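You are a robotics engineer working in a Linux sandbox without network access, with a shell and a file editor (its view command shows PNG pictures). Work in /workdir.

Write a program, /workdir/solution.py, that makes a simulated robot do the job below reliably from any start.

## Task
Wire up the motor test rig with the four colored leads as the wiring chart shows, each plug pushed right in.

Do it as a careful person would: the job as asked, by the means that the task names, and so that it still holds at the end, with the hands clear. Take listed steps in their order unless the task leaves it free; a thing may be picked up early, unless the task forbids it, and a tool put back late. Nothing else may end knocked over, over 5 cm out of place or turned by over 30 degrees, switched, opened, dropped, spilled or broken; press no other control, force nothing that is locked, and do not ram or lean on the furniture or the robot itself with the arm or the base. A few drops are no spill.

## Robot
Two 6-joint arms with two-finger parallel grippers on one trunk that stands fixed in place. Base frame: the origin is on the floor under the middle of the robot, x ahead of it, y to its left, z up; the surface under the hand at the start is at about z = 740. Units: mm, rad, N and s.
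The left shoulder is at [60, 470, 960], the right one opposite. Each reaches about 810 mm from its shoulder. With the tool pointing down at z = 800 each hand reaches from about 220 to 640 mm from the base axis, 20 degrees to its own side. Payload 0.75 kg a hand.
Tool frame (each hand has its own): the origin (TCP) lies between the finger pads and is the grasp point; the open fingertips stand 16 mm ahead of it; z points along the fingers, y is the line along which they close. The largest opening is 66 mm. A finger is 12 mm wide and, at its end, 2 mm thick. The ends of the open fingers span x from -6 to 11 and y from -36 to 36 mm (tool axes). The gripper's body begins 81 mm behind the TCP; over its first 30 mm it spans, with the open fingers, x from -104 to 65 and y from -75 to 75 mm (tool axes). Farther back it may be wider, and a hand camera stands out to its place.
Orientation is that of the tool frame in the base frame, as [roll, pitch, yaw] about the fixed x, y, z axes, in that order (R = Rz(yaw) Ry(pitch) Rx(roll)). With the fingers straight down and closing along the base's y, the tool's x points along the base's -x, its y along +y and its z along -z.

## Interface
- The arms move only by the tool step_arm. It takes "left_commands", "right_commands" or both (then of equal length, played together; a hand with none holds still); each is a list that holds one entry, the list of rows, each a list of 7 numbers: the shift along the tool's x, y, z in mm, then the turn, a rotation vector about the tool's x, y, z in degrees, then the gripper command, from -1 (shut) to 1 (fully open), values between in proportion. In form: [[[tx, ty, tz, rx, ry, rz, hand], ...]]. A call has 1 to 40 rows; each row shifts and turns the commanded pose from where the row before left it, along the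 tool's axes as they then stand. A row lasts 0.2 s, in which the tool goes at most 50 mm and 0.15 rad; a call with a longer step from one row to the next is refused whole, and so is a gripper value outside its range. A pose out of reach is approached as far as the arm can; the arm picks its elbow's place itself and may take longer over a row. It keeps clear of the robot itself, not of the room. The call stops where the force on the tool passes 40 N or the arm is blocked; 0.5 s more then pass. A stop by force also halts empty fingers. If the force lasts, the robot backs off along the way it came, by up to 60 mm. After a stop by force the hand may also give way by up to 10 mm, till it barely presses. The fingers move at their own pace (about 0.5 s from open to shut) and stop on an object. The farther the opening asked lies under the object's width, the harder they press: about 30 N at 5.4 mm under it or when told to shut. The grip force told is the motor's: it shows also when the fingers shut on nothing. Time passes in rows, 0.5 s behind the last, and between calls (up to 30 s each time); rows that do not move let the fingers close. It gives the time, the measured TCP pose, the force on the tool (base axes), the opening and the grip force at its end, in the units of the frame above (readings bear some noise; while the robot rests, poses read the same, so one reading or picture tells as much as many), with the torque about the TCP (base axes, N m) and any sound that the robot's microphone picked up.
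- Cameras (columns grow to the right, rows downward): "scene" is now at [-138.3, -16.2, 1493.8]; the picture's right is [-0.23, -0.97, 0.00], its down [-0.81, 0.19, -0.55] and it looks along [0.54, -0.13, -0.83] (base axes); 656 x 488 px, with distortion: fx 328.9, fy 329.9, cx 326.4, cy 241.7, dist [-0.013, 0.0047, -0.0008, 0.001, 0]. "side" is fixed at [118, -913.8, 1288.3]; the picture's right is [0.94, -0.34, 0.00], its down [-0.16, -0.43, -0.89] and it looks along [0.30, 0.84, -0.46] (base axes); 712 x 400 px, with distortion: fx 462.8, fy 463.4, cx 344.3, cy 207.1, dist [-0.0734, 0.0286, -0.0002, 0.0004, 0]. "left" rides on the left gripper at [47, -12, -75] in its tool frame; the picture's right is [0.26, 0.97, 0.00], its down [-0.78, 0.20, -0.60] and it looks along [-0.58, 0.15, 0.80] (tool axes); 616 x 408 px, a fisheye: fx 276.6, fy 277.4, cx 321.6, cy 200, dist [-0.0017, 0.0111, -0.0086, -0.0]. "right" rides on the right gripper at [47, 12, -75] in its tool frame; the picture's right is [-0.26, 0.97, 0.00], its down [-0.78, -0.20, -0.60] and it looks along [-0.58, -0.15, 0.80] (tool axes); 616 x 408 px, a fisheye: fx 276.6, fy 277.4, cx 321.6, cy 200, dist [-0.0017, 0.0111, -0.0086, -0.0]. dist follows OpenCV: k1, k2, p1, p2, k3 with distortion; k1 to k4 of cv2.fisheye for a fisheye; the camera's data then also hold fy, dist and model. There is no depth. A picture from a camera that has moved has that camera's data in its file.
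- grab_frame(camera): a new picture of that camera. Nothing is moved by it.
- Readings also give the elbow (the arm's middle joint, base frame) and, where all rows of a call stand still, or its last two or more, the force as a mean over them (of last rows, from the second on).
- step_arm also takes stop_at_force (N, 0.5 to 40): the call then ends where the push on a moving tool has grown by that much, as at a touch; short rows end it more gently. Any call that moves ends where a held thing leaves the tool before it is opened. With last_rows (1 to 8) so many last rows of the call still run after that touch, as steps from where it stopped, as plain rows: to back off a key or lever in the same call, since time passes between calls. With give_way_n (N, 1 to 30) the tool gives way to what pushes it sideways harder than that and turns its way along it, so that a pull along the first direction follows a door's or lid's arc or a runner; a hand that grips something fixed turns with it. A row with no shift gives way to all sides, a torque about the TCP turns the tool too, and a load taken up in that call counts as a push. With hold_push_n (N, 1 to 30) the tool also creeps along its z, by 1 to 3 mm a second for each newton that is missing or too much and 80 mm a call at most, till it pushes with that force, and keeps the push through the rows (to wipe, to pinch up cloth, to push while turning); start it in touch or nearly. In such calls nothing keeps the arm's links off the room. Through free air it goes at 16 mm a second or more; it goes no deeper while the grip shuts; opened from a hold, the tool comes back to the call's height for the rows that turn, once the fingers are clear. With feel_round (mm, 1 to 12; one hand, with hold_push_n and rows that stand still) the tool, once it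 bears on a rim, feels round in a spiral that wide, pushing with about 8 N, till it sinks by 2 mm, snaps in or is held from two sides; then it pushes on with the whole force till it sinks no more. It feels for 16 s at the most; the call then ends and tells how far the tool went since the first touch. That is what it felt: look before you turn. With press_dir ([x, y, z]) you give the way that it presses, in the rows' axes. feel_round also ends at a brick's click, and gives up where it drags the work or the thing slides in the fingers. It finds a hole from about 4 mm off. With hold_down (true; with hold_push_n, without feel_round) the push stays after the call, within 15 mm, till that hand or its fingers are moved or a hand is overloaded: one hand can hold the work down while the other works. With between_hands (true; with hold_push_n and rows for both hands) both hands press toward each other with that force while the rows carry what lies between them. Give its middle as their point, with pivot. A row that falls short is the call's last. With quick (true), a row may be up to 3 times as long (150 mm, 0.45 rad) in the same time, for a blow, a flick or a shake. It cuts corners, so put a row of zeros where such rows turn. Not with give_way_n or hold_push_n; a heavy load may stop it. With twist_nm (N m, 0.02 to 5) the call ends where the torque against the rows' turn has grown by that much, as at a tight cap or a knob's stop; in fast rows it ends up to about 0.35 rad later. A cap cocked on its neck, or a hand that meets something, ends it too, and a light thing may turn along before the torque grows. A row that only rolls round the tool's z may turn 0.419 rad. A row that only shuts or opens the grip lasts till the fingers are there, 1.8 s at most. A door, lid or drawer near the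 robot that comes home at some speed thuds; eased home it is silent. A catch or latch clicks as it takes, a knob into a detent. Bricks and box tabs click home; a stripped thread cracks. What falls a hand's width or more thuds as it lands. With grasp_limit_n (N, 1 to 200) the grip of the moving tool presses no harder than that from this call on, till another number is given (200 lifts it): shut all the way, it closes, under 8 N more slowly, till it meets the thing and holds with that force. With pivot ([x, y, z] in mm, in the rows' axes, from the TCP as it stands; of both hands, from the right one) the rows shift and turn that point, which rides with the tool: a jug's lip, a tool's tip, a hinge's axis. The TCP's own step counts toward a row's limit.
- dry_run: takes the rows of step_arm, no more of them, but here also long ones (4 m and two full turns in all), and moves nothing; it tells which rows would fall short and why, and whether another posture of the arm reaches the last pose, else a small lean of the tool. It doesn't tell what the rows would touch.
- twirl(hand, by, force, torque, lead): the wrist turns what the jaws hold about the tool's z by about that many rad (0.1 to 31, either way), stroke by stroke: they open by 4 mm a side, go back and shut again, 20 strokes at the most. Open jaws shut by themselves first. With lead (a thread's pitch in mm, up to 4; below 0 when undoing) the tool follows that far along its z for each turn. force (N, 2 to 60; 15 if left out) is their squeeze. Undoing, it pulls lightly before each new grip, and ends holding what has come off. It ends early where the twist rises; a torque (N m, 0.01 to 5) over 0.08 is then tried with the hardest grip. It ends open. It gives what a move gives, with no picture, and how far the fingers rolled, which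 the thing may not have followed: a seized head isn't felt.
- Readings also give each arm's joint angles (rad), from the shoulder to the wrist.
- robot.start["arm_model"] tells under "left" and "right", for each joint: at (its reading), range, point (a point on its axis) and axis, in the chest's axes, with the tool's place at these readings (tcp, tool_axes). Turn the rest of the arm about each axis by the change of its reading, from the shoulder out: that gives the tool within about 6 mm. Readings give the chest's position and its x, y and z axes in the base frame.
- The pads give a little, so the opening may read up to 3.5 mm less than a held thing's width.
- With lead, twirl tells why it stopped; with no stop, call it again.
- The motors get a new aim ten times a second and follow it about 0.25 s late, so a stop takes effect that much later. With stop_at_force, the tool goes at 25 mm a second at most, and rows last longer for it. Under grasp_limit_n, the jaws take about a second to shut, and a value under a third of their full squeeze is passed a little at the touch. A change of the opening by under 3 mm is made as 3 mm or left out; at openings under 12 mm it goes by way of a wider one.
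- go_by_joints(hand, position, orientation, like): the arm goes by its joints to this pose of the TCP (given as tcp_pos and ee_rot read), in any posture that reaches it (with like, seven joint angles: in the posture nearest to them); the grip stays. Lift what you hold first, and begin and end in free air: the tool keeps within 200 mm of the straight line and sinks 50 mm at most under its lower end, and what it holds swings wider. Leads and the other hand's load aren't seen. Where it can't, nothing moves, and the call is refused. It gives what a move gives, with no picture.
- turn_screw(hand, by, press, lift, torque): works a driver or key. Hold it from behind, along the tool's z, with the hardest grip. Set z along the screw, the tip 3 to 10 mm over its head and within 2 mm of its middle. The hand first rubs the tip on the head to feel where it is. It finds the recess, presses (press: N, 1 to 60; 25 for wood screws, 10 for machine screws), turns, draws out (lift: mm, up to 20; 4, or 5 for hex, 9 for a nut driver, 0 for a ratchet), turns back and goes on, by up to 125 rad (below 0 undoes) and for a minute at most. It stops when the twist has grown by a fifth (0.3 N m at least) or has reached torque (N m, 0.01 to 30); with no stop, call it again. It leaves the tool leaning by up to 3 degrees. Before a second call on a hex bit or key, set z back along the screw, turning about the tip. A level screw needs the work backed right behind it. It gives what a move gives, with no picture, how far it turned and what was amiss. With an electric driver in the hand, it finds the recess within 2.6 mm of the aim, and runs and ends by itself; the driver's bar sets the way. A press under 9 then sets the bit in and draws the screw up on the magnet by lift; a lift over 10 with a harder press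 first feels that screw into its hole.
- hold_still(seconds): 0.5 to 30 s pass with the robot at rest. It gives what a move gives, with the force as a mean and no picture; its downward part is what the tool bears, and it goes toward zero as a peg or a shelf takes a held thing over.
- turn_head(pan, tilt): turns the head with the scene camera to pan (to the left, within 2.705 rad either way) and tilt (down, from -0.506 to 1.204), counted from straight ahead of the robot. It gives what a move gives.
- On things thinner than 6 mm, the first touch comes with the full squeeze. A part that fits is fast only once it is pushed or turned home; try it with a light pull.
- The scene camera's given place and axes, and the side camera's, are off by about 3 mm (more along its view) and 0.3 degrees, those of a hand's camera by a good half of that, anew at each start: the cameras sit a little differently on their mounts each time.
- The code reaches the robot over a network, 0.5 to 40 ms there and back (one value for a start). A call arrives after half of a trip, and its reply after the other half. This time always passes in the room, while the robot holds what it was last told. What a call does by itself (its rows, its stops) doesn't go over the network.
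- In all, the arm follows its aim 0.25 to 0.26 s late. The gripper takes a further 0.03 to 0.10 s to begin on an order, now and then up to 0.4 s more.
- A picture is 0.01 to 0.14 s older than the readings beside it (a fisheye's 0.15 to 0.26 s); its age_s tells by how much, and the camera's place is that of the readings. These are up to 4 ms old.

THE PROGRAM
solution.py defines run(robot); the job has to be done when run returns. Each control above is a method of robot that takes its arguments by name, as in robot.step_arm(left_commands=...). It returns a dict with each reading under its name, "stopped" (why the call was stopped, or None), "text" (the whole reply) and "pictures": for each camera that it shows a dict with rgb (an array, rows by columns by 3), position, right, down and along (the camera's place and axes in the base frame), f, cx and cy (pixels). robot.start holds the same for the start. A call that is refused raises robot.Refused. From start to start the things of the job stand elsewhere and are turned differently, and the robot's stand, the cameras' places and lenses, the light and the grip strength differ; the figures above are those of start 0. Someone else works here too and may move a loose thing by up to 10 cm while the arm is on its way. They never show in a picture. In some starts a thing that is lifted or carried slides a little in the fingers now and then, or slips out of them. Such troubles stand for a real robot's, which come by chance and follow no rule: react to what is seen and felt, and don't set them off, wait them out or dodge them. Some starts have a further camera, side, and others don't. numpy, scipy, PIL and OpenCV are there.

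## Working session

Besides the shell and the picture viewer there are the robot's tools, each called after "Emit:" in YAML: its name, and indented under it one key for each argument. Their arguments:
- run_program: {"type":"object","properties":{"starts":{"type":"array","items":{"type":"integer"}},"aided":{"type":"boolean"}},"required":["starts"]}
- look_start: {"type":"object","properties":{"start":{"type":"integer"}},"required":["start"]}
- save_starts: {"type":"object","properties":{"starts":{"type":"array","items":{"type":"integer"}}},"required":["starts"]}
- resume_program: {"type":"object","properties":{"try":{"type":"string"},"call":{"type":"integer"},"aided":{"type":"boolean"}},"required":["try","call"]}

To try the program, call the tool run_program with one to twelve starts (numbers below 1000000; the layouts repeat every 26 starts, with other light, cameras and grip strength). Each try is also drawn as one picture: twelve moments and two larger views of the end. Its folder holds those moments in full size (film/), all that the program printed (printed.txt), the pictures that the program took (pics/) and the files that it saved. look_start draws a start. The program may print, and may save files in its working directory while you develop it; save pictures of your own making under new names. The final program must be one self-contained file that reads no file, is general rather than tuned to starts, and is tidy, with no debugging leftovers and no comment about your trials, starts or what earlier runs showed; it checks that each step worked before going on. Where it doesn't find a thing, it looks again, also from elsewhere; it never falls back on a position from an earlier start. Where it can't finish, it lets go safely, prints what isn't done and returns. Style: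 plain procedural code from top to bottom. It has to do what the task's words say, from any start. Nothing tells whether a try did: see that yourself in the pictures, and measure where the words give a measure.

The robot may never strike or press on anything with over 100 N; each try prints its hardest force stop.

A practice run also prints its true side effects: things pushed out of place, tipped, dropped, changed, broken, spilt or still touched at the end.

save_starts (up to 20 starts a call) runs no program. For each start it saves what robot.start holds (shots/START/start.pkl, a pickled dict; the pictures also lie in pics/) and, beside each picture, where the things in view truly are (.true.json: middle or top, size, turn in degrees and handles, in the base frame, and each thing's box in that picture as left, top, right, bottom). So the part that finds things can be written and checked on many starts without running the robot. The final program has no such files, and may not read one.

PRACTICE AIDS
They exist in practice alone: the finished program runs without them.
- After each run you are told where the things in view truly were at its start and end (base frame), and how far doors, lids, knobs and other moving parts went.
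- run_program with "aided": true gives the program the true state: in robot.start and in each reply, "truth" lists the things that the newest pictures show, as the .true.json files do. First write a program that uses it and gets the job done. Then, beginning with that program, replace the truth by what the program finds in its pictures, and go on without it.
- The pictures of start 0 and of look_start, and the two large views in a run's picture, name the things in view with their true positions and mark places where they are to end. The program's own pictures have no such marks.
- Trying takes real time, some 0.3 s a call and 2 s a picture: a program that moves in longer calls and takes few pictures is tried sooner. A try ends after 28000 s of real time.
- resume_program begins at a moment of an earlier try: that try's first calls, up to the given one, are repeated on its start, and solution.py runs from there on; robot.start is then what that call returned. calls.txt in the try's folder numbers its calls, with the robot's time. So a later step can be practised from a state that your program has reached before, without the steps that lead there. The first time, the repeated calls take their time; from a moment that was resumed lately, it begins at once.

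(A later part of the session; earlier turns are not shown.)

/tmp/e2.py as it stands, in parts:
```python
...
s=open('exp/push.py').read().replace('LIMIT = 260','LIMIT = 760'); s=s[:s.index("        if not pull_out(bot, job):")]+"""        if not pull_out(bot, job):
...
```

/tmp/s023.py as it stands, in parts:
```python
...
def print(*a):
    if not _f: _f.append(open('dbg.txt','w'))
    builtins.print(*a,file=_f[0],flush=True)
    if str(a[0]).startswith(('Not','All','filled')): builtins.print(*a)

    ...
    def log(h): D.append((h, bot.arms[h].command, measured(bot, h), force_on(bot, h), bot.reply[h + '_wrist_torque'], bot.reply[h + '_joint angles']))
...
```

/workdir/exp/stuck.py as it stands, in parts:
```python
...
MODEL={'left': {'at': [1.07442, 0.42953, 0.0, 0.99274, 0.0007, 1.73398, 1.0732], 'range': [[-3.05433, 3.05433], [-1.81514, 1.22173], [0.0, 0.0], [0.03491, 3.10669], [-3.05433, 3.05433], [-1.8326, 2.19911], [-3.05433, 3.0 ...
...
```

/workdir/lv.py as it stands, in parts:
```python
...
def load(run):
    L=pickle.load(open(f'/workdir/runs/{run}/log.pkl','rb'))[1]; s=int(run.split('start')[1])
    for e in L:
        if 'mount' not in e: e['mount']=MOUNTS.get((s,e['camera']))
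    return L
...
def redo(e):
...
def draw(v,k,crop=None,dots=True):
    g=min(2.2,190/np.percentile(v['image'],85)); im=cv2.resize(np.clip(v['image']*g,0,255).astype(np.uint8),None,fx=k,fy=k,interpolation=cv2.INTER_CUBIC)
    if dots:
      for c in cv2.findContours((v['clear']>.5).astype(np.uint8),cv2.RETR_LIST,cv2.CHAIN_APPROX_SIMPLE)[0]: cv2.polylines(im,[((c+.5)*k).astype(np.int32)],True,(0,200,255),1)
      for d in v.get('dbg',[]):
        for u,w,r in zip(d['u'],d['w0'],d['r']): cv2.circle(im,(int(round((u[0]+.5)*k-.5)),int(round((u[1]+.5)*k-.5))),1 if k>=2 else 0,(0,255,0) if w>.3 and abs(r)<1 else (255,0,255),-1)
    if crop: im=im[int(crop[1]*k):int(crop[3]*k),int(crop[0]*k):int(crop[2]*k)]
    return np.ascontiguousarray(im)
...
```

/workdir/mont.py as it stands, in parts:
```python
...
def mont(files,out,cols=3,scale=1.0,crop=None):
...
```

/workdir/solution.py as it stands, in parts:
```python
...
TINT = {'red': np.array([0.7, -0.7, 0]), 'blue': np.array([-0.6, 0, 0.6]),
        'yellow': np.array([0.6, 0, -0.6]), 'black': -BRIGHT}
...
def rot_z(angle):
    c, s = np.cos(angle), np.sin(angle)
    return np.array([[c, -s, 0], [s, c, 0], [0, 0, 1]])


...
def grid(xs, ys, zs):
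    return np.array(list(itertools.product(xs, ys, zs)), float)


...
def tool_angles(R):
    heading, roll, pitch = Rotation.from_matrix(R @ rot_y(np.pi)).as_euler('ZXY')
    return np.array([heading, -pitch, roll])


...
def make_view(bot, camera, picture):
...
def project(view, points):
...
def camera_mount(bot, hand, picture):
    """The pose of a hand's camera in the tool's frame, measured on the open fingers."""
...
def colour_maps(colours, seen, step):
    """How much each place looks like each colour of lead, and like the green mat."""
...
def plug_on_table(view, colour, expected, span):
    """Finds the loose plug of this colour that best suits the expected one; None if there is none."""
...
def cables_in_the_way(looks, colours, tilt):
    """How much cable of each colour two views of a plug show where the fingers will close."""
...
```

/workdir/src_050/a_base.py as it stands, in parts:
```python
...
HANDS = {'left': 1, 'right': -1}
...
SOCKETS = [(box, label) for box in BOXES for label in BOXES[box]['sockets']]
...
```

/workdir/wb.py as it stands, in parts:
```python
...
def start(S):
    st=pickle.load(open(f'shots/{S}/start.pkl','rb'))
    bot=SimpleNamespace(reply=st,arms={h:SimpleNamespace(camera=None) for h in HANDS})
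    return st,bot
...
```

```bash
cd /workdir; sed -n 1,72p src/c_see.py; sed -n 153,171p src/c_see.py; sed -n 389,428p src/c_see.py | head -5; sed -n 413,428p src/c_see.py; sed -n 82,240p src/b_arm.py; cat runs/051_start311/pics/418_right.json; ls exp; cat build.py
```

```text
# ---------------------------------------------------------------- pictures

def look(bot, camera):
    """A picture taken at rest, with the camera's pose and the part that no finger hides."""
    note(bot, bot.robot.hold_still(seconds=0.5))
    picture = bot.robot.grab_frame(camera=camera)['pictures'][camera]
    LOG.append(dict(camera=camera, picture=picture, reply={k: v for k, v in bot.reply.items() if k not in ('pictures', 'text')}, tag=TAG[0], mount=bot.arms[camera].camera if camera in HANDS else None))  #D
    return make_view(bot, camera, picture)


def make_view(bot, camera, picture):
    u, _, v = np.linalg.svd(np.array([picture['right'], picture['down'], picture['along']]).T)
    view = dict(picture, R=u @ v, p=np.array(picture['position'], float),
                image=picture['rgb'].astype(np.float32))
    view['clear'] = np.pad(np.ones(np.array(view['image'].shape[:2]) - 6, np.float32), 3)
    if camera in HANDS:
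        rows, columns = np.indices(view['clear'].shape)
        view['clear'][np.hypot(columns - view['cx'], rows - view['cy']) > 295] = 0
        view['tool'] = p, R = measured(bot, camera)
        mount = bot.arms[camera].camera
        if mount:
            view['p'], view['R'] = p + R @ mount[0], R @ mount[1]
        for side in (1, -1):
            hide(view, p + finger_points(bot.reply[camera + '_opening'], side) @ R.T)
    # The mat tells the colour of the light, which is taken out of the picture.
    _, colours, seen = top_view(view, range(280, 500, 4), range(-350, 350, 4), TABLE)
    mat = colours[seen & is_green(colours)]
    if len(mat) > 100:
        view['image'] *= MAT / np.median(mat / mat[:, 1:2], 0)
    view['gain'] = MAT / np.median(mat / mat[:, 1:2], 0) if len(mat) > 100 else np.ones(3); view['nmat'] = len(mat)  #D
    return view


def is_green(colours):
    """Which of the colours may be the mat's, in warm or cold light."""
    r, g, b = np.moveaxis(np.log(colours + 1), -1, 0)
    return (g - 0.43 * r - 0.57 * b > 0.07) & (np.abs(r - b) < 0.7) & (colours[..., 1] > 50)


def hide(view, points):
    """Leaves out of the picture what a thing with these corners hides."""
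    cv2.fillConvexPoly(view['clear'], cv2.convexHull(np.round(project(view, points)).astype(np.int32)), 0)


def project(view, points):
    x, y, z = np.moveaxis((points - view['p']) @ view['R'], -1, 0)
    k = view['dist']
    if view['model'] == 'fisheye':
        r = np.hypot(x, y) + 1e-9
        angle = np.arctan2(r, z)
        t = np.minimum(angle * angle, 2)
        scale = angle * (1 + t * (k[0] + t * (k[1] + t * (k[2] + t * k[3])))) / r
        u, v = x * scale, y * scale
    else:
        a, b = x / z, y / z
        r = a * a + b * b
        scale = 1 + r * (k[0] + r * (k[1] + r * k[4]))
        u = a * scale + 2 * k[2] * a * b + k[3] * (r + 2 * a * a)
        v = b * scale + k[2] * (r + 2 * b * b) + 2 * k[3] * a * b
    return np.stack([view['f'] * u + view['cx'], view['fy'] * v + view['cy']], -1)


def sample(image, pixels, mode=cv2.INTER_LINEAR):
    pixels = pixels.astype(np.float32)
    return cv2.remap(image, pixels[..., 0], pixels[..., 1], mode, borderMode=cv2.BORDER_REPLICATE)


# An outline is an array with a row for each point on it: the point, the edge's direction,
# the outward direction and the tint of the inside.

def line(a, b, outward, tint, step=4.0):
def camera_mount(bot, hand, picture):
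    """The pose of a hand's camera in the tool's frame, measured on the open fingers."""
    view = make_view(bot, hand, picture)
    tcp, T = view['tool']
    pad = np.array([0, bot.reply[hand + '_opening'] / 2, 0])
    outline = np.vstack([line((a + pad) * side, (b + pad) * side, outward * side, -BRIGHT, 1.2)
                         for a, b, outward in FINGER_EDGES for side in ([1, 1, 1], [1, -1, 1])])
    fits = []
    for depth in (-4, 0, 4):
        shifts = grid(range(-6, 7), range(-6, 7), [depth]) @ view['R'].T
        start = best_shift(view, outline, tcp, T, shifts, 2.0, 6, masked=False)[1]
        fits.append(fit_outline(view, outline, lambda x: (start + T @ x, T), [3, 3, 3], [5, 3, 2, 1.5], masked=False))
    p, _, share = max(fits, key=lambda fit: fit[2])
    print('mount', hand, (view['p'] - p) @ T, round(share, 2))  #D
    return (view['p'] - (p if share > 0.6 else tcp)) @ T, T.T @ view['R']


# ---------------------------------------------------------------- boxes and sockets

def hide_plug(view, p, R, margin=0.0):
    for xs, half in (((-PLUG_FRONT - margin, PLUG_FRONT + margin), PLUG_HALF), ((PLUG_FRONT, PLUG_FRONT + PIN - 1), 1.9)):
        hide(view, p + grid(xs, *[(-half - margin, half + margin)] * 2) @ R.T)


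def plug_in_hand(view, colour, held):
    """The held plug's pose in the tool's frame, and how well it is seen."""
    tcp, T = view['tool']
    last, found = tcp + T @ held[0], []
    for pitch in np.radians(range(-20, 13, 4)):
        R = T @ held[1] @ rot_y(pitch)
        outline = plug_outline((view['p'] - last) @ R, colour, held=True)
        shifts = grid(np.arange(-7, 7.1, 0.5), np.arange(-2, 2.1, 0.5), [0]) @ R.T
        score, p = best_shift(view, outline, last, R, shifts, 1.0, 2, masked=False)
        found.append((score - 0.1 * abs(pitch), p, R, outline))
    _, p, R, outline = max(found, key=lambda f: f[0])
    p, R, share = fit_outline(view, outline, lambda x: (p + R @ x[:3], R @ rot(x[3:])),
                              [2, 2, 1, 0.02, 0.08, 0.015], [6, 4, 3, 2, 2], masked=False)
    return ((p - tcp) @ T, T.T @ R), share


def measured(bot, hand):
    return (np.array(bot.reply[hand + '_tcp_pos'], float),
            Rotation.from_euler('xyz', bot.reply[hand + '_ee_rot']).as_matrix())


def force_on(bot, hand):
    return np.array(bot.reply.get(hand + '_mean force', bot.reply[hand + '_contact_force']))


def holds_plug(bot, hand):
    return bot.arms[hand].grip < -0.9 and bot.reply[hand + '_opening'] > HELD - 3


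def note(bot, reply):
    bot.reply = reply
    bot.snaps += 'snap' in reply['text']
    bot.pops += 'pop' in reply['text']


def send(bot, hand, poses, still=0, step=35.0, **options):
    """Commands the tool through the poses, then rests; False if the robot stopped on the way."""
    arm = bot.arms[hand]
    arm.parked = False
    track = [arm.command]
    for p, R in poses:
        p0, R0 = track[-1]
        turn = rotvec(R0.T @ R)
        n = int(np.ceil(max(np.linalg.norm(p - p0) / step, np.linalg.norm(turn) / 0.13, 0.5)))
        track += [(p0 + (p - p0) * i / n, R0 @ rot(turn * i / n)) for i in range(1, n + 1)]
    track += [track[-1]] * still
    for first in range(0, len(track) - 1, 40):
        part = track[first:first + 41]
        rows = [np.r_[(p - p0) @ R0, np.degrees(rotvec(R0.T @ R)), arm.grip].tolist()
                for (p0, R0), (p, R) in zip(part, part[1:])]
        note(bot, bot.robot.step_arm(**{hand + '_commands': [rows]}, **options))
        arm.command = part[-1]
        extra = [l for l in bot.reply['text'].split('\n') if not l.startswith(('left', 'right', 'chest', 'head ', 't:', 'stops so'))]  #D
        if extra: print('   !', hand, round(bot.reply['t']), [e[:200] for e in extra])  #D
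        if bot.reply['stopped']:
            arm.command = measured(bot, hand)
            return False
    return True


def set_fingers(bot, hand, opening):
    bot.arms[hand].grip = opening / 33 - 1
    return send(bot, hand, [], still=4)


def nudge(bot, hand, p, R, free=True, still=0):
    """A short, exact move: each joint's command leads by what its friction takes, as learnt in free air."""
    arm = bot.arms[hand]
    now, goal = joints_for(arm, *measured(bot, hand)), joints_for(arm, p, R)
    way, (low, high) = wrap(goal - now), leads_at(arm, goal)
    resting = np.clip(wrap(joints_for(arm, *arm.command) - now), 0.85 * low + 0.15 * high, 0.15 * low + 0.85 * high)
    lead = np.where(way > 0.001, high, np.where(way < -0.001, low, resting))
    done = send(bot, hand, [pose_for(arm, goal + lead)], still, step=20)
    if done and free:
        short = wrap(goal - joints_for(arm, *measured(bot, hand)))
        usual = np.clip(short, -0.015, 0.015)
        change = arm.lead - JOINT_LEAD + usual * (np.abs(way) > 0.001) * np.where([way < 0, way > 0], 0.75, 0.5)
        bias = np.clip(np.mean(change, 0), -0.016, 0.016)
        spread = np.clip((change[1] - change[0]) / 2, -LEAD_SPREAD, LEAD_SPREAD)
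        arm.lead = JOINT_LEAD + bias + np.outer([-1, 1], spread)
        # What friction can't explain is a command that the robot has cut short at the end of its reach.
        arm.command = pose_for(arm, goal + lead - (short - usual) - (np.mean(change, 0) - bias))
    NUDGES.append((hand, free, way, wrap(goal - joints_for(arm, *measured(bot, hand))), measured(bot, hand)[0] - p, arm.lead - JOINT_LEAD))  #D
    return done


def settle(bot, hand, p, R, within=1.5, tries=3):
    for _ in range(tries):
        if not nudge(bot, hand, p, R):
            return False
        miss = measured(bot, hand)[0] - p
        if np.linalg.norm(miss / within) < 1:
            break
    return np.linalg.norm(miss) < 12


def touch_down(bot, hand, p, R, doubt):
    """Lowers the fingertips till they touch, which is expected near p and at most doubt above it."""
    if not (settle(bot, hand, p + (doubt + 4) * UP, R, 2) and nudge(bot, hand, p + doubt * UP, R, still=2)):
        return False
    bearing = min(force_on(bot, hand)[2], 5)
    for height in np.arange(doubt - 2.5, -24, -2.5):
        if not nudge(bot, hand, p + height * UP, R, free=False, still=2):
            return False
        if measured(bot, hand)[0][2] > p[2] + height + 1.2 and force_on(bot, hand)[2] > bearing + 3:
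            break
    print('   down', measured(bot, hand)[0] - p, height, force_on(bot, hand), round(bearing, 1))  #D
    return True


def press_through(bot, hand, poses, force):
    """Leads the tool through close-set poses while it presses with a force."""
    arm = bot.arms[hand]
    track = np.array([joints_for(arm, *pose) for pose in poses])
    low, high = leads_at(arm, track[0])
    leads = (high + low) / 2 + (high - low) / 2 * np.tanh(np.diff(track, axis=0) / 0.0006)
    aims = track + np.vstack([leads[:1], leads]) + spring_for(arm, track[0], force)
    return send(bot, hand, [pose_for(arm, aim) for aim in aims], step=45)


def path_through(stations):
    """Close-set poses through stations given as x, y, z, heading, tilt and roll."""
    poses = []
    for a, b in zip(stations, stations[1:]):
        n = int(np.ceil(max(np.linalg.norm((b - a)[:3]) / 32, np.linalg.norm((b - a)[3:]) / 0.11) - 0.01))
        poses += [(s[:3], tool_axes(*s[3:])) for s in np.linspace(a, b, n + 1)[1:]]
    return poses


def travel(bot, rig, hand, p, R):
    """Goes to a pose in free air by the lowest way that keeps off the boxes and the arm's limits."""
    arm = bot.arms[hand]
    points = HAND_AND_PLUG_POINTS if holds_plug(bot, hand) else HAND_POINTS
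    other = cKDTree(body_of(bot.arms[OTHER[hand]], *measured(bot, OTHER[hand])))

    def station(p, R):
        angles, waist = tool_angles(R), joints_for(arm, p, R)[0]
        return np.r_[p, waist + wrap(angles[0] - waist), angles[1:]]

    def margin(p, R):
        apart = other.query(body_of(arm, p, R))[0].min()
        return min(leeway(arm, p, R) + 0.05, (clearance(rig, p, R, points) - 18) / 100, (apart - 50) / 100)

    begin, end = station(*arm.command), station(p, R)
    enough = min(0, margin(*arm.command), margin(p, R)) - 0.01
    best = None
    for height, tilt in itertools.product((85, 130, 185, 240), (None, 0.15, 0.0, 0.4)):
        over = np.array([begin, end])
        over[:, 2] = np.maximum(over[:, 2], TABLE + height)
        middle = [] if tilt is None else [np.r_[np.mean(over, 0)[:4], tilt, 0]]
        poses = path_through([begin, over[0], *middle, over[1], end]) or [(p, R)]
        worst = min(margin(*pose) for pose in poses)
        if best is None or worst > best[0]:
            best = worst, poses
        if worst >= enough:
            break
    if best[0] < enough or height > 130 or tilt is not None: print('   path', hand, round(best[0], 2), round(enough, 2), height, tilt)  #D
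    return send(bot, hand, best[1])


def park(bot, rig, hand):
    """Takes the hand out of the head camera's view and out of the other hand's way."""
    arm = bot.arms[hand]
    if arm.parked:
        return
    pose = np.array([290, 430 * HANDS[hand], 1000.0]), tool_axes(0, 0.1)
    if rig.boxes:
        arm.parked = travel(bot, rig, hand, *pose)
    else:
        arm.parked = send(bot, hand, [pose], step=45)

{"position": [317.4, -141.1, 814.4], "right": [0.4631, 0.8755, 0.1377], "down": [0.2816, -0.2926, 0.9138], "along": [0.8404, -0.3844, -0.382], "f": 276.6, "cx": 321.6, "cy": 200.0, "fy": 277.4, "dist": [-0.0017, 0.0111, -0.0086, -0.0], "model": "fisheye", "age_s": 0.21}a.py
a032.py
common.py
fr.py
keep.py
push.py
stop.py
stuck.py
import sys,re
src=''.join(open('/workdir/src/'+f).read() for f in('a_base.py','b_arm.py','c_see.py','d_job.py'))
if len(sys.argv)>1 and sys.argv[1]=='final':
    src='\n'.join(l for l in src.split('\n') if not l.rstrip().endswith('#D'))
else:
    src=src.replace("import pickle  #D","import pickle, builtins\n_f=[]\ndef print(*a):\n    if not _f: _f.append(open('dbg.txt','w'))\n    builtins.print(*a,file=_f[0],flush=True)\n    if str(a[0]).startswith(('Not','All','The')): builtins.print(*a)")
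    if len(sys.argv)>1: src+='\n'+open(sys.argv[1]).read()
    src+='''
_run=run
def run(robot):
    try: _run(robot)
    finally: pickle.dump((robot.start['arm_model'], LOG), open('log.pkl', 'wb')); pickle.dump(NUDGES, open('nudges.pkl', 'wb'))
'''
open('/workdir/solution.py','w').write(src)
```

```bash
cd /workdir; cp solution.py solution_051.py; cat > rv.py <<'E'
"views rebuilt from a run's saved pictures"
import json,io,contextlib
from lv import *
RC={'right':np.array([[-0.26,0.97,0],[-0.78,-0.20,-0.60],[-0.58,-0.15,0.80]]).T,'left':np.array([[0.26,0.97,0],[-0.78,0.20,-0.60],[-0.58,0.15,0.80]]).T}
PC={'right':np.array([47,12,-75.]),'left':np.array([47,-12,-75.])}
def pic(run,name):
    d=json.load(open(f'/workdir/runs/{run}/pics/{name}.json')); d['rgb']=cv2.imread(f'/workdir/runs/{run}/pics/{name}.png')[...,::-1].copy(); return d
def orth(M):
    u,_,v=np.linalg.svd(M); return u@v
def fake(run,name,opening,mount=None):
    h=name.split('_')[1]; d=pic(run,name)
    T=orth(np.array([d['right'],d['down'],d['along']]).T)@orth(RC[h]).T; p=np.array(d['position'])-T@PC[h]
    return SimpleNamespace(reply={h+'_tcp_pos':p,h+'_ee_rot':Rotation.from_matrix(T).as_euler('xyz'),h+'_opening':opening},arms={h:SimpleNamespace(camera=mount)}),h,d
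def hand_view(run,name,opening=26):
    h=name.split('_')[1]; b,_,d=fake(run,'000_'+h,66); m=camera_mount(b,h,d)
    return make_view(*fake(run,name,opening,m))
E
python - <<'E'
from rv import *
run='051_start311'; looks=[]
exp=SimpleNamespace(p=np.array([418,-203,745.5]),heading=-0.45)
for n in ('412_right','415_right','418_right'):
    v=hand_view(run,n); print(v['tool'][0],np.degrees(tool_angles(v['tool'][1])))
    exp=plug_on_table(v,'black',exp,50 if n[:3]=='412' else 20); looks.append((v,exp))
looks=looks[1:]; tilt=tool_angles(looks[1][0]['tool'][1])[1]
along, aside, height = grid(range(-16, 5), np.arange(-16, 16, 0.5), range(-2, 40, 3)).T
space = np.stack([along * (1 + height / 60) - np.tan(tilt) * height, aside, height], 1)
print(cables_in_the_way(looks,list(TINT),tilt)); ims=[]
for v,plug in looks:
    maps = colour_maps(v['image'], cv2.erode(v['clear'], np.ones((7, 7))) > 0, 0.5)
    im=draw(v,1,None,False); px=project(v,plug.p+space@rot_z(plug.heading).T)
    im2=im.copy(); im2[maps['blue']*v['clear']>.8]=(255,0,255); im2[v['clear']<.5]//=2
    for h,c in((-2,(0,255,0)),(19,(255,255,0)),(37,(255,0,0))): cv2.polylines(im2,[cv2.convexHull(px[height==h].astype(np.int32))],True,c,1)
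    ims+=[cv2.resize(im2[:280,150:480],None,fx=2,fy=2)]
mont(ims,'v/a.png',2)
E
```

```text
mount right [ 46.8  11.1 -74.8] 0.97
[ 364.8 -154.8  859.9] [-20.2  31.    0.5]
   table black ['[ 410.7 -179.6  737.7] -15 m2.70 s1.00 r0.0 p-0.00', '[ 405.2 -176.4  747.3] -18 m2.43 s0.91 r0.0 p0.25', '[ 407.9 -178.5  741.9] -17 m2.42 s0.85 r-0.6 p0.03']
mount right [ 46.8  11.1 -74.8] 0.97
[ 374.5 -170.2  799.9] [-15.6  31.1   0.7]
   table black ['[ 414.1 -180.4  739.5] -16 m2.87 s0.98 r0.0 p-0.00', '[ 416.1 -182.   737. ] -18 m2.44 s0.67 r-0.6 p0.00', '[ 417.3 -181.5  740.4] -16 m2.42 s0.71 r0.0 p0.26']
mount right [ 46.8  11.1 -74.8] 0.97
[ 390.8 -173.3  774.9] [-15.2  31.5   0.3]
   table black ['[ 415.  -180.8  741. ] -15 m2.86 s0.91 r0.0 p0.00', '[ 416.5 -182.4  739.5] -18 m2.48 s0.65 r-0.6 p0.00', '[ 418.5 -181.7  742.3] -18 m2.46 s0.69 r0.0 p0.26']
{'red': 0, 'blue': 5, 'yellow': 0, 'black': 0}
```

View /workdir/v/a.png

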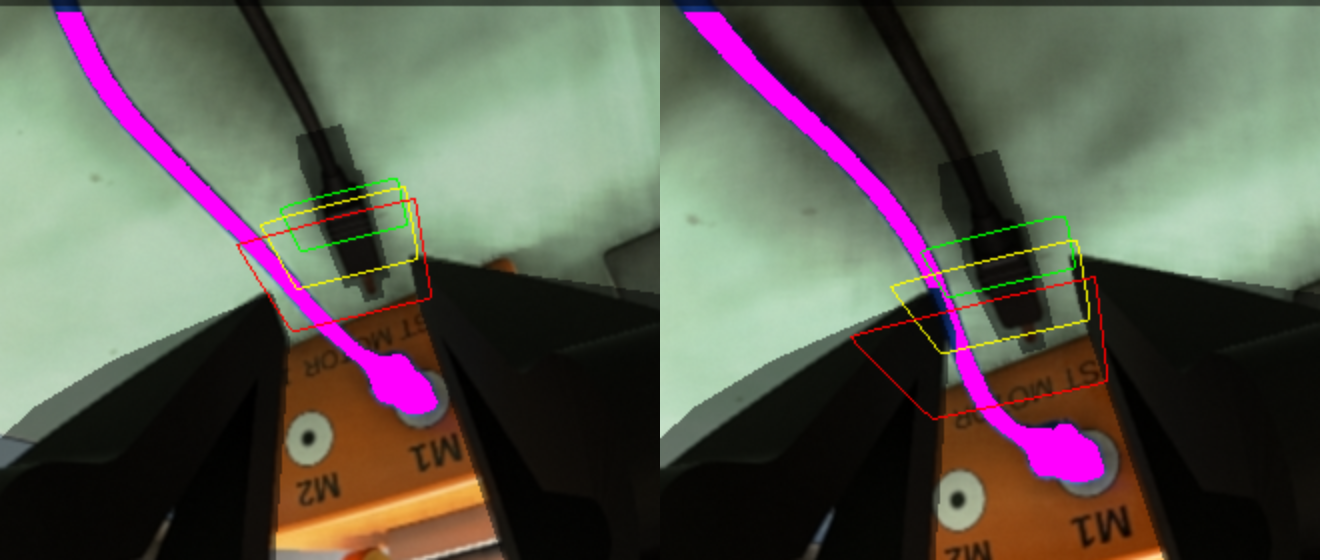

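```bash
cd /workdir; cat exp/stuck.py; sed -n 300,398p runs/051_start311/calls.txt | awk '{printf "%s:%s ",$1,substr($4,1,4)}'; ls runs | grep -c .; ls runs/0{47,48,50}*/log.pkl | wc -l; df -h . | tail -1
```

```text
MOUNT={'left': [[44.18066005641496, -10.717911367819752, -71.38228427362291], [[0.2563158194989588, -0.7755172182039943, -0.5769534166149951], [0.966592982965309, 0.20592759940352048, 0.15261660815956277], [0.0004538246395521388, -0.5967971749874845, 0.8023920026833237]]], 'right': [[47.32884406278831, 10.845361910158045, -74.40073604014539], [[-0.25554270329585876, -0.7754330776083455, -0.5774092733435219], [0.9667977643015944, -0.20502238770756384, -0.15253820334633558], [-9.865943168165036e-05, -0.5972180193945412, 0.8020789409882156]]]}
MODEL={'left': {'at': [1.07442, 0.42953, 0.0, 0.99274, 0.0007, 1.73398, 1.0732], 'range': [[-3.05433, 3.05433], [-1.81514, 1.22173], [0.0, 0.0], [0.03491, 3.10669], [-3.05433, 3.05433], [-1.8326, 2.19911], [-3.05433, 3.05433]], 'point': [[60.0, 470.0, -48.0], [60.0, 470.0, 0.0], [60.0, 470.0, 0.0], [145.3, 312.5, 247.9], [239.5, 138.6, 277.5], [286.6, 51.6, 292.3], [285.8, 52.9, 187.6]], 'axis': [[0.0, 0.0, -1.0], [0.8793, 0.4762, 0.0], [0.0, 0.0, 0.0], [0.8793, 0.4762, 0.0], [-0.471, 0.8697, -0.1479], [0.8794, 0.4761, -0.0007], [0.0076, -0.0126, 0.9999]], 'slides': [False, False, False, False, False, False, False], 'tcp': [285.1, 54.1, 92.6], 'tool_axes': [[-1.0, 0.0005, 0.0068], [0.0006, 0.9999, 0.0126], [-0.0068, 0.0126, -0.9999]]}, 'right': {'at': [0.20333, 0.13928, 0.0, 1.39609, 0.0014, 1.61844, 0.20089], 'range': [[-3.05433, 3.05433], [-1.81514, 1.22173], [0.0, 0.0], [0.03491, 3.10669], [-3.05433, 3.05433], [-1.8326, 2.19911], [-3.05433, 3.05433]], 'point': [[60.0, -470.0, -48.1], [60.0, -470.0, 0.0], [60.0, -470.0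, 0.0], [158.6, -449.7, 288.8], [354.3, -409.3, 295.9], [452.2, -389.2, 299.5], [450.9, -389.3, 194.7]], 'axis': [[0.0, 0.0, 1.0], [-0.2019, 0.9794, 0.0], [0.0, 0.0, 0.0], [-0.2019, 0.9794, 0.0], [0.9788, 0.2017, 0.0354], [-0.2019, 0.9794, 0.0013], [-0.0122, -0.0012, -0.9999]], 'slides': [False, False, False, False, False, False, False], 'tcp': [449.8, -389.4, 99.7], 'tool_axes': [[-0.9999, -0.0016, 0.0114], [-0.0017, 1.0, -0.0011], [-0.0114, -0.0012, -0.9999]]}}
def camera_mount(bot, hand, picture): return tuple(np.array(a) for a in MOUNT[hand])
_wire_up=wire_up
def wire_up(bot, rig):
    rig.wiring={'red':[('supply','+'),('controller','IN+')],'black':[('supply','-'),('controller','IN-')],'yellow':[('controller','OUT A'),('motor','M2')],'blue':[('controller','OUT B'),('motor','M1')]}
    rig.filled=[s for s in SOCKETS if s[1]!='IN-']
    rig.missed=SimpleNamespace(colour='black',socket=('controller','IN-'))
    return _wire_up(bot, rig)
_run0=run
def run(robot):
    robot.start.setdefault('arm_model',MODEL); robot.start['pictures']=dict(left=None,right=None)
    _run0(robot)
300:step 301:step 302:step 303:step 304:step 305:hold 306:grab 307:step 308:hold 309:grab 310:step 311:hold 312:grab 313:step 314:step 315:hold 316:grab 317:step 318:hold 319:grab 320:step 321:step 322:step 323:step 324:step 325:step 326:step 327:step 328:step 329:step 330:step 331:step 332:step 333:step 334:step 335:step 336:step 337:hold 338:grab 339:step 340:hold 341:grab 342:step 343:hold 344:grab 345:step 346:step 347:hold 348:grab 349:step 350:hold 351:grab 352:step 353:step 354:step 355:step 356:step 357:step 358:step 359:step 360:step 361:step 362:step 363:step 364:step 365:step 366:step 367:hold 368:grab 369:step 370:hold 371:grab 372:step 373:hold 374:grab 375:step 376:hold 377:grab 378:step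 379:step 380:step 381:step 382:step 383:step 384:step 385:step 386:step 387:step 388:step 389:step 390:step 391:step 392:step 393:step 394:step 395:step 396:step 397:step 398:step 200
36
/dev/vda        252G   19G   63G  24% /
```

```bash
cd /workdir; cat > mkres.py <<'E'
"python mkres.py RUN_startS 'filled labels' rounds -> exp/res.py"
from rv import *
run=sys.argv[1]; M={}
for h in HANDS:
    b,_,d=fake(run,'000_'+h,66); M[h]=[a.tolist() for a in camera_mount(b,h,d)]
model=[l for l in open('exp/stuck.py') if l.startswith('MODEL=')][0]
open('exp/res.py','w').write(f'''
MOUNT={M}
{model}
def camera_mount(bot, hand, picture): return tuple(np.array(a) for a in MOUNT[hand])
_wire_up=wire_up
def wire_up(bot, rig):
    rig.wiring={{'red':[('supply','+'),('controller','IN+')],'black':[('supply','-'),('controller','IN-')],'yellow':[('controller','OUT A'),('motor','M2')],'blue':[('controller','OUT B'),('motor','M1')]}}
    rig.filled=[s for s in SOCKETS if s[1] in {sys.argv[2].split(',')}]
    {sys.argv[4] if len(sys.argv)>4 else ''}
    return _wire_up(bot, rig)
_survey=survey; ROUNDS=[0]
class Enough(Exception): pass
def survey(bot, rig):
    ROUNDS[0]+=1; view=_survey(bot, rig)
    if ROUNDS[0]>{sys.argv[3]}: raise Enough
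    return view
_run0=run
def run(robot):
    robot.start.setdefault('arm_model',MODEL); robot.start['pictures']=dict(left=None,right=None)
    try: _run0(robot)
    except Enough: pass
''')
E
python mkres.py 051_start311 '+,IN+,M1,OUT B' 3 && python build.py exp/res.py
cat > gate2.py <<'E'
"collects the looks before each take: gate2.py RUN.."
from lv import *
import io,contextlib
R=[]
for run in sys.argv[1:]:
  for f in sorted(glob.glob(f'runs/{run}_*/log.pkl')):
    L=load(f[5:-8])
    for i,e in enumerate(L[:-2]):
        if e['tag'][0]=='near' and L[i+1]['tag'][0]=='near':
            with contextlib.redirect_stdout(io.StringIO()): looks=[redo(L[k]) for k in (i,i+1)]
            if not all(l[1] for l in looks): continue
            for v,_ in looks: v.pop('dbg',None); v.pop('image'); v.pop('clear')
            R.append((f[5:-8],i,e['tag'][1],[L[i],L[i+1]],[l[1] for l in looks],L[i+2]['tag'][0],L[i+2]['reply']['t']-L[i+1]['reply']['t']))
pickle.dump(R,open('takes.pkl','wb')); print(len(R))
E
grep -n "TAG\[0\] *=" src/d_job.py | cut -c1-170; (time python gate2.py 047 048 050 > /tmp/g2.txt 2>&1) 2>/tmp/g2t.txt &
```

```text
mount left [ 48.1 -13.8 -78.6] 0.99
mount right [ 46.8  11.1 -74.8] 0.97
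12:    TAG[0] = ('survey', dict(rig.boxes), list(rig.filled))  #D
382:    TAG[0] = ('hover' if find is plug_on_table else 'cable', colour, move.target)  #D
413:        TAG[0] = ('near' if find is plug_on_table else 'cable', colour, move.target)  #D
556:        TAG[0] = ('box', job.socket, last or rig.boxes[name])  #D
804:    TAG[0] = LOG[-1]['tag'] = ('check', job.colour, job.socket, rig.boxes[job.socket[0]])  #D
```

Emit:
resume_program:
  try: "051_start311"
  call: 336
  aided: true

```text
start 311: the program ran to its end; ended at 556 s after 76 calls; force stops 0; side effects: none; picture: runs/052_start311/film.png
truly, at the start (base frame, mm): red lead middle [297.0, 74.0, 743.0]; red plug middle [383.0, 155.0, 745.0], turned -69.0 degrees; red plug middle [415.0, 71.0, 745.0], turned -69.0 degrees; black lead middle [305.0, -197.0, 743.0]; black plug middle [422.0, -204.0, 745.0], turned -116.0 degrees; black plug middle [383.0, -285.0, 745.0], turned -116.0 degrees; yellow lead middle [270.0, 231.0, 743.0]; yellow plug middle [371.0, 290.0, 745.0], turned -82.0 degrees; yellow plug middle [383.0, 201.0, 745.0], turned -82.0 degrees; blue lead middle [264.0, -79.0, 743.0]; blue plug middle [351.0, 0.0, 745.0], turned -71.0 degrees; blue plug middle [381.0, -85.0, 745.0], turned -71.0 degrees; bench supply middle [544.0, 206.0, 796.0], turned -74.0 degrees; speed controller middle [556.0, -10.0, 789.0], turned -85.0 degrees; motor stand middle [536.0, -211.0, 806.0], turned -92.0 degrees; distance sensor middle [418.0, 475.0, 763.0], turned -90.0 degrees
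truly, at the end (base frame, mm): red lead middle [374.0, 101.0, 761.0]; red plug middle [481.0, 165.0, 780.0], turned -74.0 degrees; red plug middle [476.0, 59.0, 780.0], turned -87.0 degrees; black lead middle [291.0, -101.0, 743.0]; black plug middle [427.0, -178.0, 745.0], turned 72.0 degrees; black plug middle [312.0, 47.0, 748.0], turned 160.0 degrees; yellow lead middle [270.0, 231.0, 743.0]; yellow plug middle [371.0, 290.0, 745.0], turned -82.0 degrees; yellow plug middle [383.0, 201.0, 745.0], turned -82.0 degrees; blue lead middle [367.0, -132.0, 762.0]; blue plug middle [484.0, -85.0, 780.0], turned -86.0 degrees; blue plug middle [459.0, -186.0, 780.0], turned -93.0 degrees; rover controller middle [289.0, 503.0, 749.0], turned -98.0 degrees; distance sensor middle [418.0, 475.0, 763.0], turned -90.0 degrees; lithium cell middle [424.0, 532.0, 755.0], turned -90.0 degrees; gear motor middle [288.0, 598.0, 751.0], turned -175.0 degrees
truly, parts that move: motor pinion turns from 0 (shut) to 360 (open) degrees: 0 at the start, 0 to 0 on the way, 0 at the end
```

```bash
cd /workdir; cut -c1-230 runs/052_start311/dbg.txt; cat /tmp/g2.txt | tail -3; cat /tmp/g2t.txt; sed -n 457,478p src/d_job.py
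```

```text
 box supply [493.6 191.5 740. ] 16 0.81
 box controller [498.7 -11.2 740. ] 3 0.87
 box motor [ 475.7 -206.9  740. ] -2 0.96
== black 461 [(array([ 432., -178.]), -20, 1.11), (array([316.,  46.]), 70, 1.08)]
 plan left [316.   46.  745.5] 70 tilt 0.35 False ('supply', '-') -0.15 2.6
   table black ['[295.6  21.4 747.9] 73 m1.32 s0.76 r0.0 p0.28', '[297.6  25.2 745.4] 77 m1.32 s0.58 r0.0 p-0.00', '[297.6  30.5 736.2] 77 m1.29 s0.69 r0.6 p0.05']
 plan left [295.6  21.4 745.5] 73 tilt 0.12 False ('supply', '-') (array([386. ,   0. , 745.5]), -30) 4.5
   table black ['[295.   21.9 748.4] 76 m2.18 s0.71 r0.0 p-0.00', '[295.4  23.7 747.7] 78 m2.01 s0.73 r0.0 p0.28', '[296.   29.  738.2] 78 m1.85 s0.56 r0.6 p0.31']
   table black ['[294.2  21.7 747.6] 79 m2.13 s0.54 r0.0 p0.00', '[294.5  22.3 749.2] 80 m2.09 s0.68 r0.0 p0.28', '[295.9  22.3 748.1] 76 m2.05 s0.59 r0.6 p0.06']
   table black ['[299.3  21.1 748.5] 70 m2.07 s0.51 r0.0 p-0.00', '[298.5  21.2 746.7] 72 m1.96 s0.54 r0.6 p0.06', '[299.1  20.8 748. ] 71 m1.93 s0.55 r0.0 p0.28']
   down [ 0.2  1.  -3.5] -7.0 [-3.4  7.2  8.1] 2.0
   grip 4.1 29.3 [ 0.2 -1.1 -0.6] [-2.9  5.8  1.9]
RESULT not taken
== black 507 [(array([320.,  46.]), 60, 1.12), (array([ 434., -178.]), -20, 1.1)]
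 plan left [320.   46.  745.5] 60 tilt 0.35 False ('supply', '-') -0.15 1.6
   table black ['[299.2  29.1 746.8] 76 m1.24 s0.67 r0.0 p0.00', '[300.9  37.4 730.2] 74 m1.17 s0.78 r0.6 p0.34', '[299.8  33.1 734.4] 75 m1.14 s0.70 r0.6 p0.05']
 plan left [299.2  29.1 745.5] 76 tilt 0.25 False ('supply', '-') (array([386. ,   0. , 745.5]), -30) 4.4
   table black ['[297.5  27.1 746.4] 75 m2.05 s0.65 r0.0 p-0.00', '[299.4  39.6 734.2] 76 m1.99 s0.76 r0.6 p0.34', '[297.6  31.7 737.2] 76 m1.97 s0.70 r0.6 p0.06']
   table black ['[298.3  23.8 746.8] 76 m2.34 s0.73 r0.0 p-0.00', '[298.3  26.5 746.7] 73 m2.26 s0.83 r0.0 p0.29', '[297.9  26.5 744.2] 74 m2.20 s0.72 r0.6 p0.08']
   table black ['[300.   24.7 746.7] 73 m2.13 s0.51 r0.0 p-0.00', '[298.4  21.7 747.6] 74 m2.00 s0.50 r0.6 p0.02', '[299.7  23.6 747.6] 74 m1.91 s0.46 r0.0 p0.27']
   down [ 0.5  0.2 -3.1] -4.5 [-5.5 11.2  5.7] 2.0
   grip 4.8 28.9 [-0.5 -0.7 -1. ] [-1.7  3.6  1.5]
RESULT not taken
== black 541 [(array([316.,  46.]), 70, 1.12), (array([ 432., -178.]), -20, 1.11)]
 plan right [ 432.  -178.   745.5] -20 tilt 0.55 False ('supply', '-') (array([314. , 144. , 745.5]), 60) 7.7
   table black ['[ 412.6 -181.1  738.3] -15 m2.76 s1.00 r0.0 p0.00', '[ 410.2 -180.4  741.7] -17 m2.44 s0.82 r-0.6 p0.03', '[ 409.3 -179.   745.4] -17 m2.43 s0.85 r0.0 p0.27']
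   table black ['[ 415.9 -181.8  739.7] -15 m2.88 s0.98 r0.0 p0.00', '[ 419.4 -182.7  740.8] -18 m2.50 s0.78 r0.0 p0.28', '[ 425.2 -185.3  736.2] -17 m2.44 s0.72 r-0.6 p0.28']
   table black ['[ 417.8 -182.4  740.8] -15 m2.84 s0.93 r0.0 p0.00', '[ 422.6 -183.7  741.6] -18 m2.48 s0.74 r0.0 p0.28', '[ 418.8 -183.7  739.8] -17 m2.44 s0.65 r-0.6 p-0.01']
   in the way {'blue': 25, 'yellow': 1}
RESULT not taken
050_start247 black 456 not taken | right [364. -122. 745.5] 0 tilt 0.12 False | 0.0 p0.30', '[368.2 -127.3 747.] 8 m2.39 s0.47 r-0.6 p0.05'] | in the way {'blue': 40}
050_start247 black 472 not taken | right [364. -122. 745.5] 0 tilt 0.12 False | 0.0 p0.00', '[368.4 -125.7 747.7] 9 m2.39 s0.51 r0.0 p0.29'] | in the way {'blue': 47}
461

real	4m3.329s
user	3m56.783s
sys	0m5.234s
def take(bot, rig, colour, move):
    """Takes the plug under the hand and lifts it; returns its pose in the tool's frame, or None."""
    hand, looks = move.hand, close_in(bot, colour, move, plug_on_table)
    if not looks:
        return None
    others = [other for other in TINT if other != colour or not move.backward]
    cables = cables_in_the_way(looks, others, -move.tilt if move.backward else move.tilt)
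    if any(cables.values()): print('   in the way', {c: n for c, n in cables.items() if n})  #D
    if sum(cables.values()) > (12 if rig.tugs[colour] < 2 else 60):
        rig.in_the_way = max(cables, key=cables.get)
        return None
    if not pinch(bot, move):
        return None
    axes = square_up(bot, move)
    tcp, T = measured(bot, hand)
    if abs(bot.reply[hand + '_opening'] - HELD) > 0.8:
        return None
    if not (nudge(bot, hand, tcp + 50 * UP, T, free=False) and holds_plug(bot, hand)):
        return None
    return (move.target.p - tcp) @ T * [1, 0, 1], T.T @ axes
```

```bash
cd /workdir; python lv.py 052_start311; python lv.py 052_start311 1:5,6:10 m >/dev/null; python - <<'E'
import re
s=open('/workdir/src/c_see.py').read()
for n in ['plug_outline','spots_near','best_spots','shape_kernel','fit_outline','edge_offsets']:
    m=re.search(r'^def %s\(.*?(?=^def |^# ---|\Z)'%n,s,re.S|re.M)
    print(m.group(0).rstrip()+'\n')
E
```

```text
0:survey 1:hover 2:hover 3:near 4:near 5:survey 6:hover 7:hover 8:near 9:near 10:survey 11:hover 12:near 13:near 14:survey
def plug_outline(eye, colour, held=False):
    """A plug's outline without its pin, in its own frame, as seen from an eye above it."""
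    tint, axes, rounding = TINT[colour], np.eye(3), 1.4
    core = np.array([PLUG_FRONT, 5.3, 5.3]) - rounding

    def edge(axis, signs, start, end):
        corner = core * signs
        out = unit(np.cross(axes[axis], eye - corner))
        out *= np.sign(out @ signs)
        middle = corner + rounding * out
        return line(middle + start * axes[axis], middle + end * axes[axis], out, tint, 0.9)

    near = 1 if eye[1] > 0 else -1
    low = -1 if abs(eye[1]) > PLUG_HALF else 1
    parts = [edge(0, (0, -near, 1), 1, 12.5), edge(0, (0, near, 1 if held else low), 1, 12.5),
             edge(1, (1, 0, -1 if eye[0] > PLUG_FRONT else 1), -3.3, 3.3)]
    if eye[0] < -PLUG_FRONT:
        parts += [edge(2, (-1, -near, 0), -1, 3), edge(0, (0, near, low), -13, -10)]
    if held:
        parts += [parts[2], edge(1, (-1, 0, -1), 2.5 * near, 3.9 * near)] * 2
    aside, ahead = unit(np.cross(axes[0], eye)), axes[0]
    for out in (aside, -aside):
        parts.append(line(-20 * ahead + 3.3 * out, -25 * ahead + 2.6 * out, out, tint, 1))
    outline = np.vstack(parts)
    if held and colour != 'black':   # its rear lies in the hand's shadow
        outline[outline[:, 0] < -12, 9:] -= BRIGHT
    return outline

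def spots_near(view, colour, shape, expected, span, count):
    """The best places for a shape around the expected one, with the line of sight and the cable behind and ahead."""
    near, steps = expected.p, np.arange(-span - 55, span + 55, 1.0)
    places, colours, seen = top_view(view, near[0] + steps, near[1] + steps, near[2])
    likeness = colour_maps(colours, seen, 1.0)[colour]
    spots = best_spots(places, likeness, shape, count, 0.3 * np.linalg.norm(places - near, axis=-1) / span)
    for spot in spots:
        spot.sight = (spot.p - view['p']) / (spot.p - view['p'])[2]
        angles = spot.heading + np.linspace(-0.35, 0.35, 29)
        fan = np.multiply.outer(range(37, 54, 4), np.stack([np.sin(angles), np.cos(angles)], 1))
        spot.tails = [sample(likeness, spot.cell[::-1] + side * fan).max(1).mean() for side in (-1, 1)]
    return spots

def best_spots(places, likeness, shape, count, penalty):
    """The best places for a shape in a colour map: score, place and heading."""
    step, headings = places[1, 0, 0] - places[0, 0, 0], np.radians(range(-180, 180, 10))
    scores = np.array([cv2.filter2D(likeness, -1, shape_kernel(shape, a, step), borderType=cv2.BORDER_CONSTANT)
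                       for a in headings])
    best, spots = scores.max(0) - penalty, []
    for _ in range(count):
        i, j = np.unravel_index(np.argmax(best), best.shape)
        heading = headings[np.argmax(scores[:, i, j])]
        spots.append(SimpleNamespace(score=best[i, j], p=places[i, j], heading=heading, cell=(i, j)))
        local = (places - places[i, j]) @ rot_z(heading)
        best[(np.abs(local[..., 0] + 8) < 38) & (np.abs(local[..., 1]) < 10)] = -9
    return spots

def shape_kernel(shape, heading, step):
    x, y = np.meshgrid(*[np.arange(-int(44 / step), int(44 / step) + 1) * step] * 2, indexing='ij')
    along = x * np.cos(heading) + y * np.sin(heading)
    aside = np.abs(y * np.cos(heading) - x * np.sin(heading))
    kernel = 0
    for weight, back, front, near, far in shape:
        patch = (ramp(np.minimum(along - back, front - along), -step / 2, step / 2)
                 * ramp(np.minimum(aside - near, far - aside), -step / 2, step / 2))
        kernel = kernel + weight * patch / patch.sum()
    return kernel.astype(np.float32)

def fit_outline(view, outline, place, sigma, reaches, masked=True):
    """Moves an outline onto the picture's edges.

    place(x) gives the pose for the free values x, which are expected within sigma of zero.
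    Returns the pose and the share of the visible outline that lies on an edge.
    """
    sigma = np.array(sigma, float)
    x = np.zeros(len(sigma))

    def miss(x):
        p, R = place(x)
        return np.sum((project(view, outline[:, :3] @ R.T + p) - goal) * normal, 1)

    for reach in reaches:
        pixels, normal = outline_pixels(view, outline, *place(x))
        offsets, weight = edge_offsets(view, outline, pixels, normal, reach)
        seen = sample(view['clear'], pixels[None])[0] if masked else np.ones(len(pixels))
        goal = pixels + offsets[:, None] * normal
        for _ in range(4):
            r = miss(x)
            slopes = np.stack([(miss(x + d) - r) * 1e3 for d in np.diag(sigma * 1e-3)], 1)
            w = seen * weight / (1 + (4 * r / reach) ** 2) ** 2
            x -= sigma * np.linalg.solve(slopes.T @ (slopes * w[:, None]) + np.eye(len(x)),
                                         slopes.T @ (w * r) + x / sigma)
    view.setdefault('dbg', []).append(dict(u=pixels, w0=seen * weight, r=miss(x)))  #D
    return (*place(x), np.sum(seen * weight * (np.abs(miss(x)) < 1)) / max(seen.sum(), len(seen) / 3))

def edge_offsets(view, outline, pixels, normal, reach):
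    """For each point of the outline, the way to the nearest strong edge and a weight for it."""
    way = np.arange(-reach - 3, reach + 3.01, 0.25)
    strip = sample(view['image'], pixels[:, None] + way[:, None] * normal[:, None], cv2.INTER_CUBIC)
    profile = np.einsum('ijk,ik->ij', strip, outline[:, 9:])
    fall, way = -4 * gaussian_filter1d(profile, 3, axis=1, order=1)[:, 12:-12], way[12:-12]
    rows, last = np.arange(len(fall)), len(way) - 1
    k = np.argmax(fall * np.exp(-0.5 * (way / reach) ** 2), 1)
    for _ in range(4):
        k = np.clip(k, 1, last - 1)
        k = k + np.argmax([fall[rows, k + d] for d in (-1, 0, 1)], 0) - 1
    found = (k > 0) & (k < last)
    k = np.clip(k, 1, last - 1)
    a, b, c = (fall[rows, k + d] for d in (-1, 0, 1))
    peak = np.clip(0.5 * (a - c) / np.minimum(a - 2 * b + c, -1e-6), -1, 1)
    return way[k] + 0.25 * peak, found * ramp(b, 1, 3)
```

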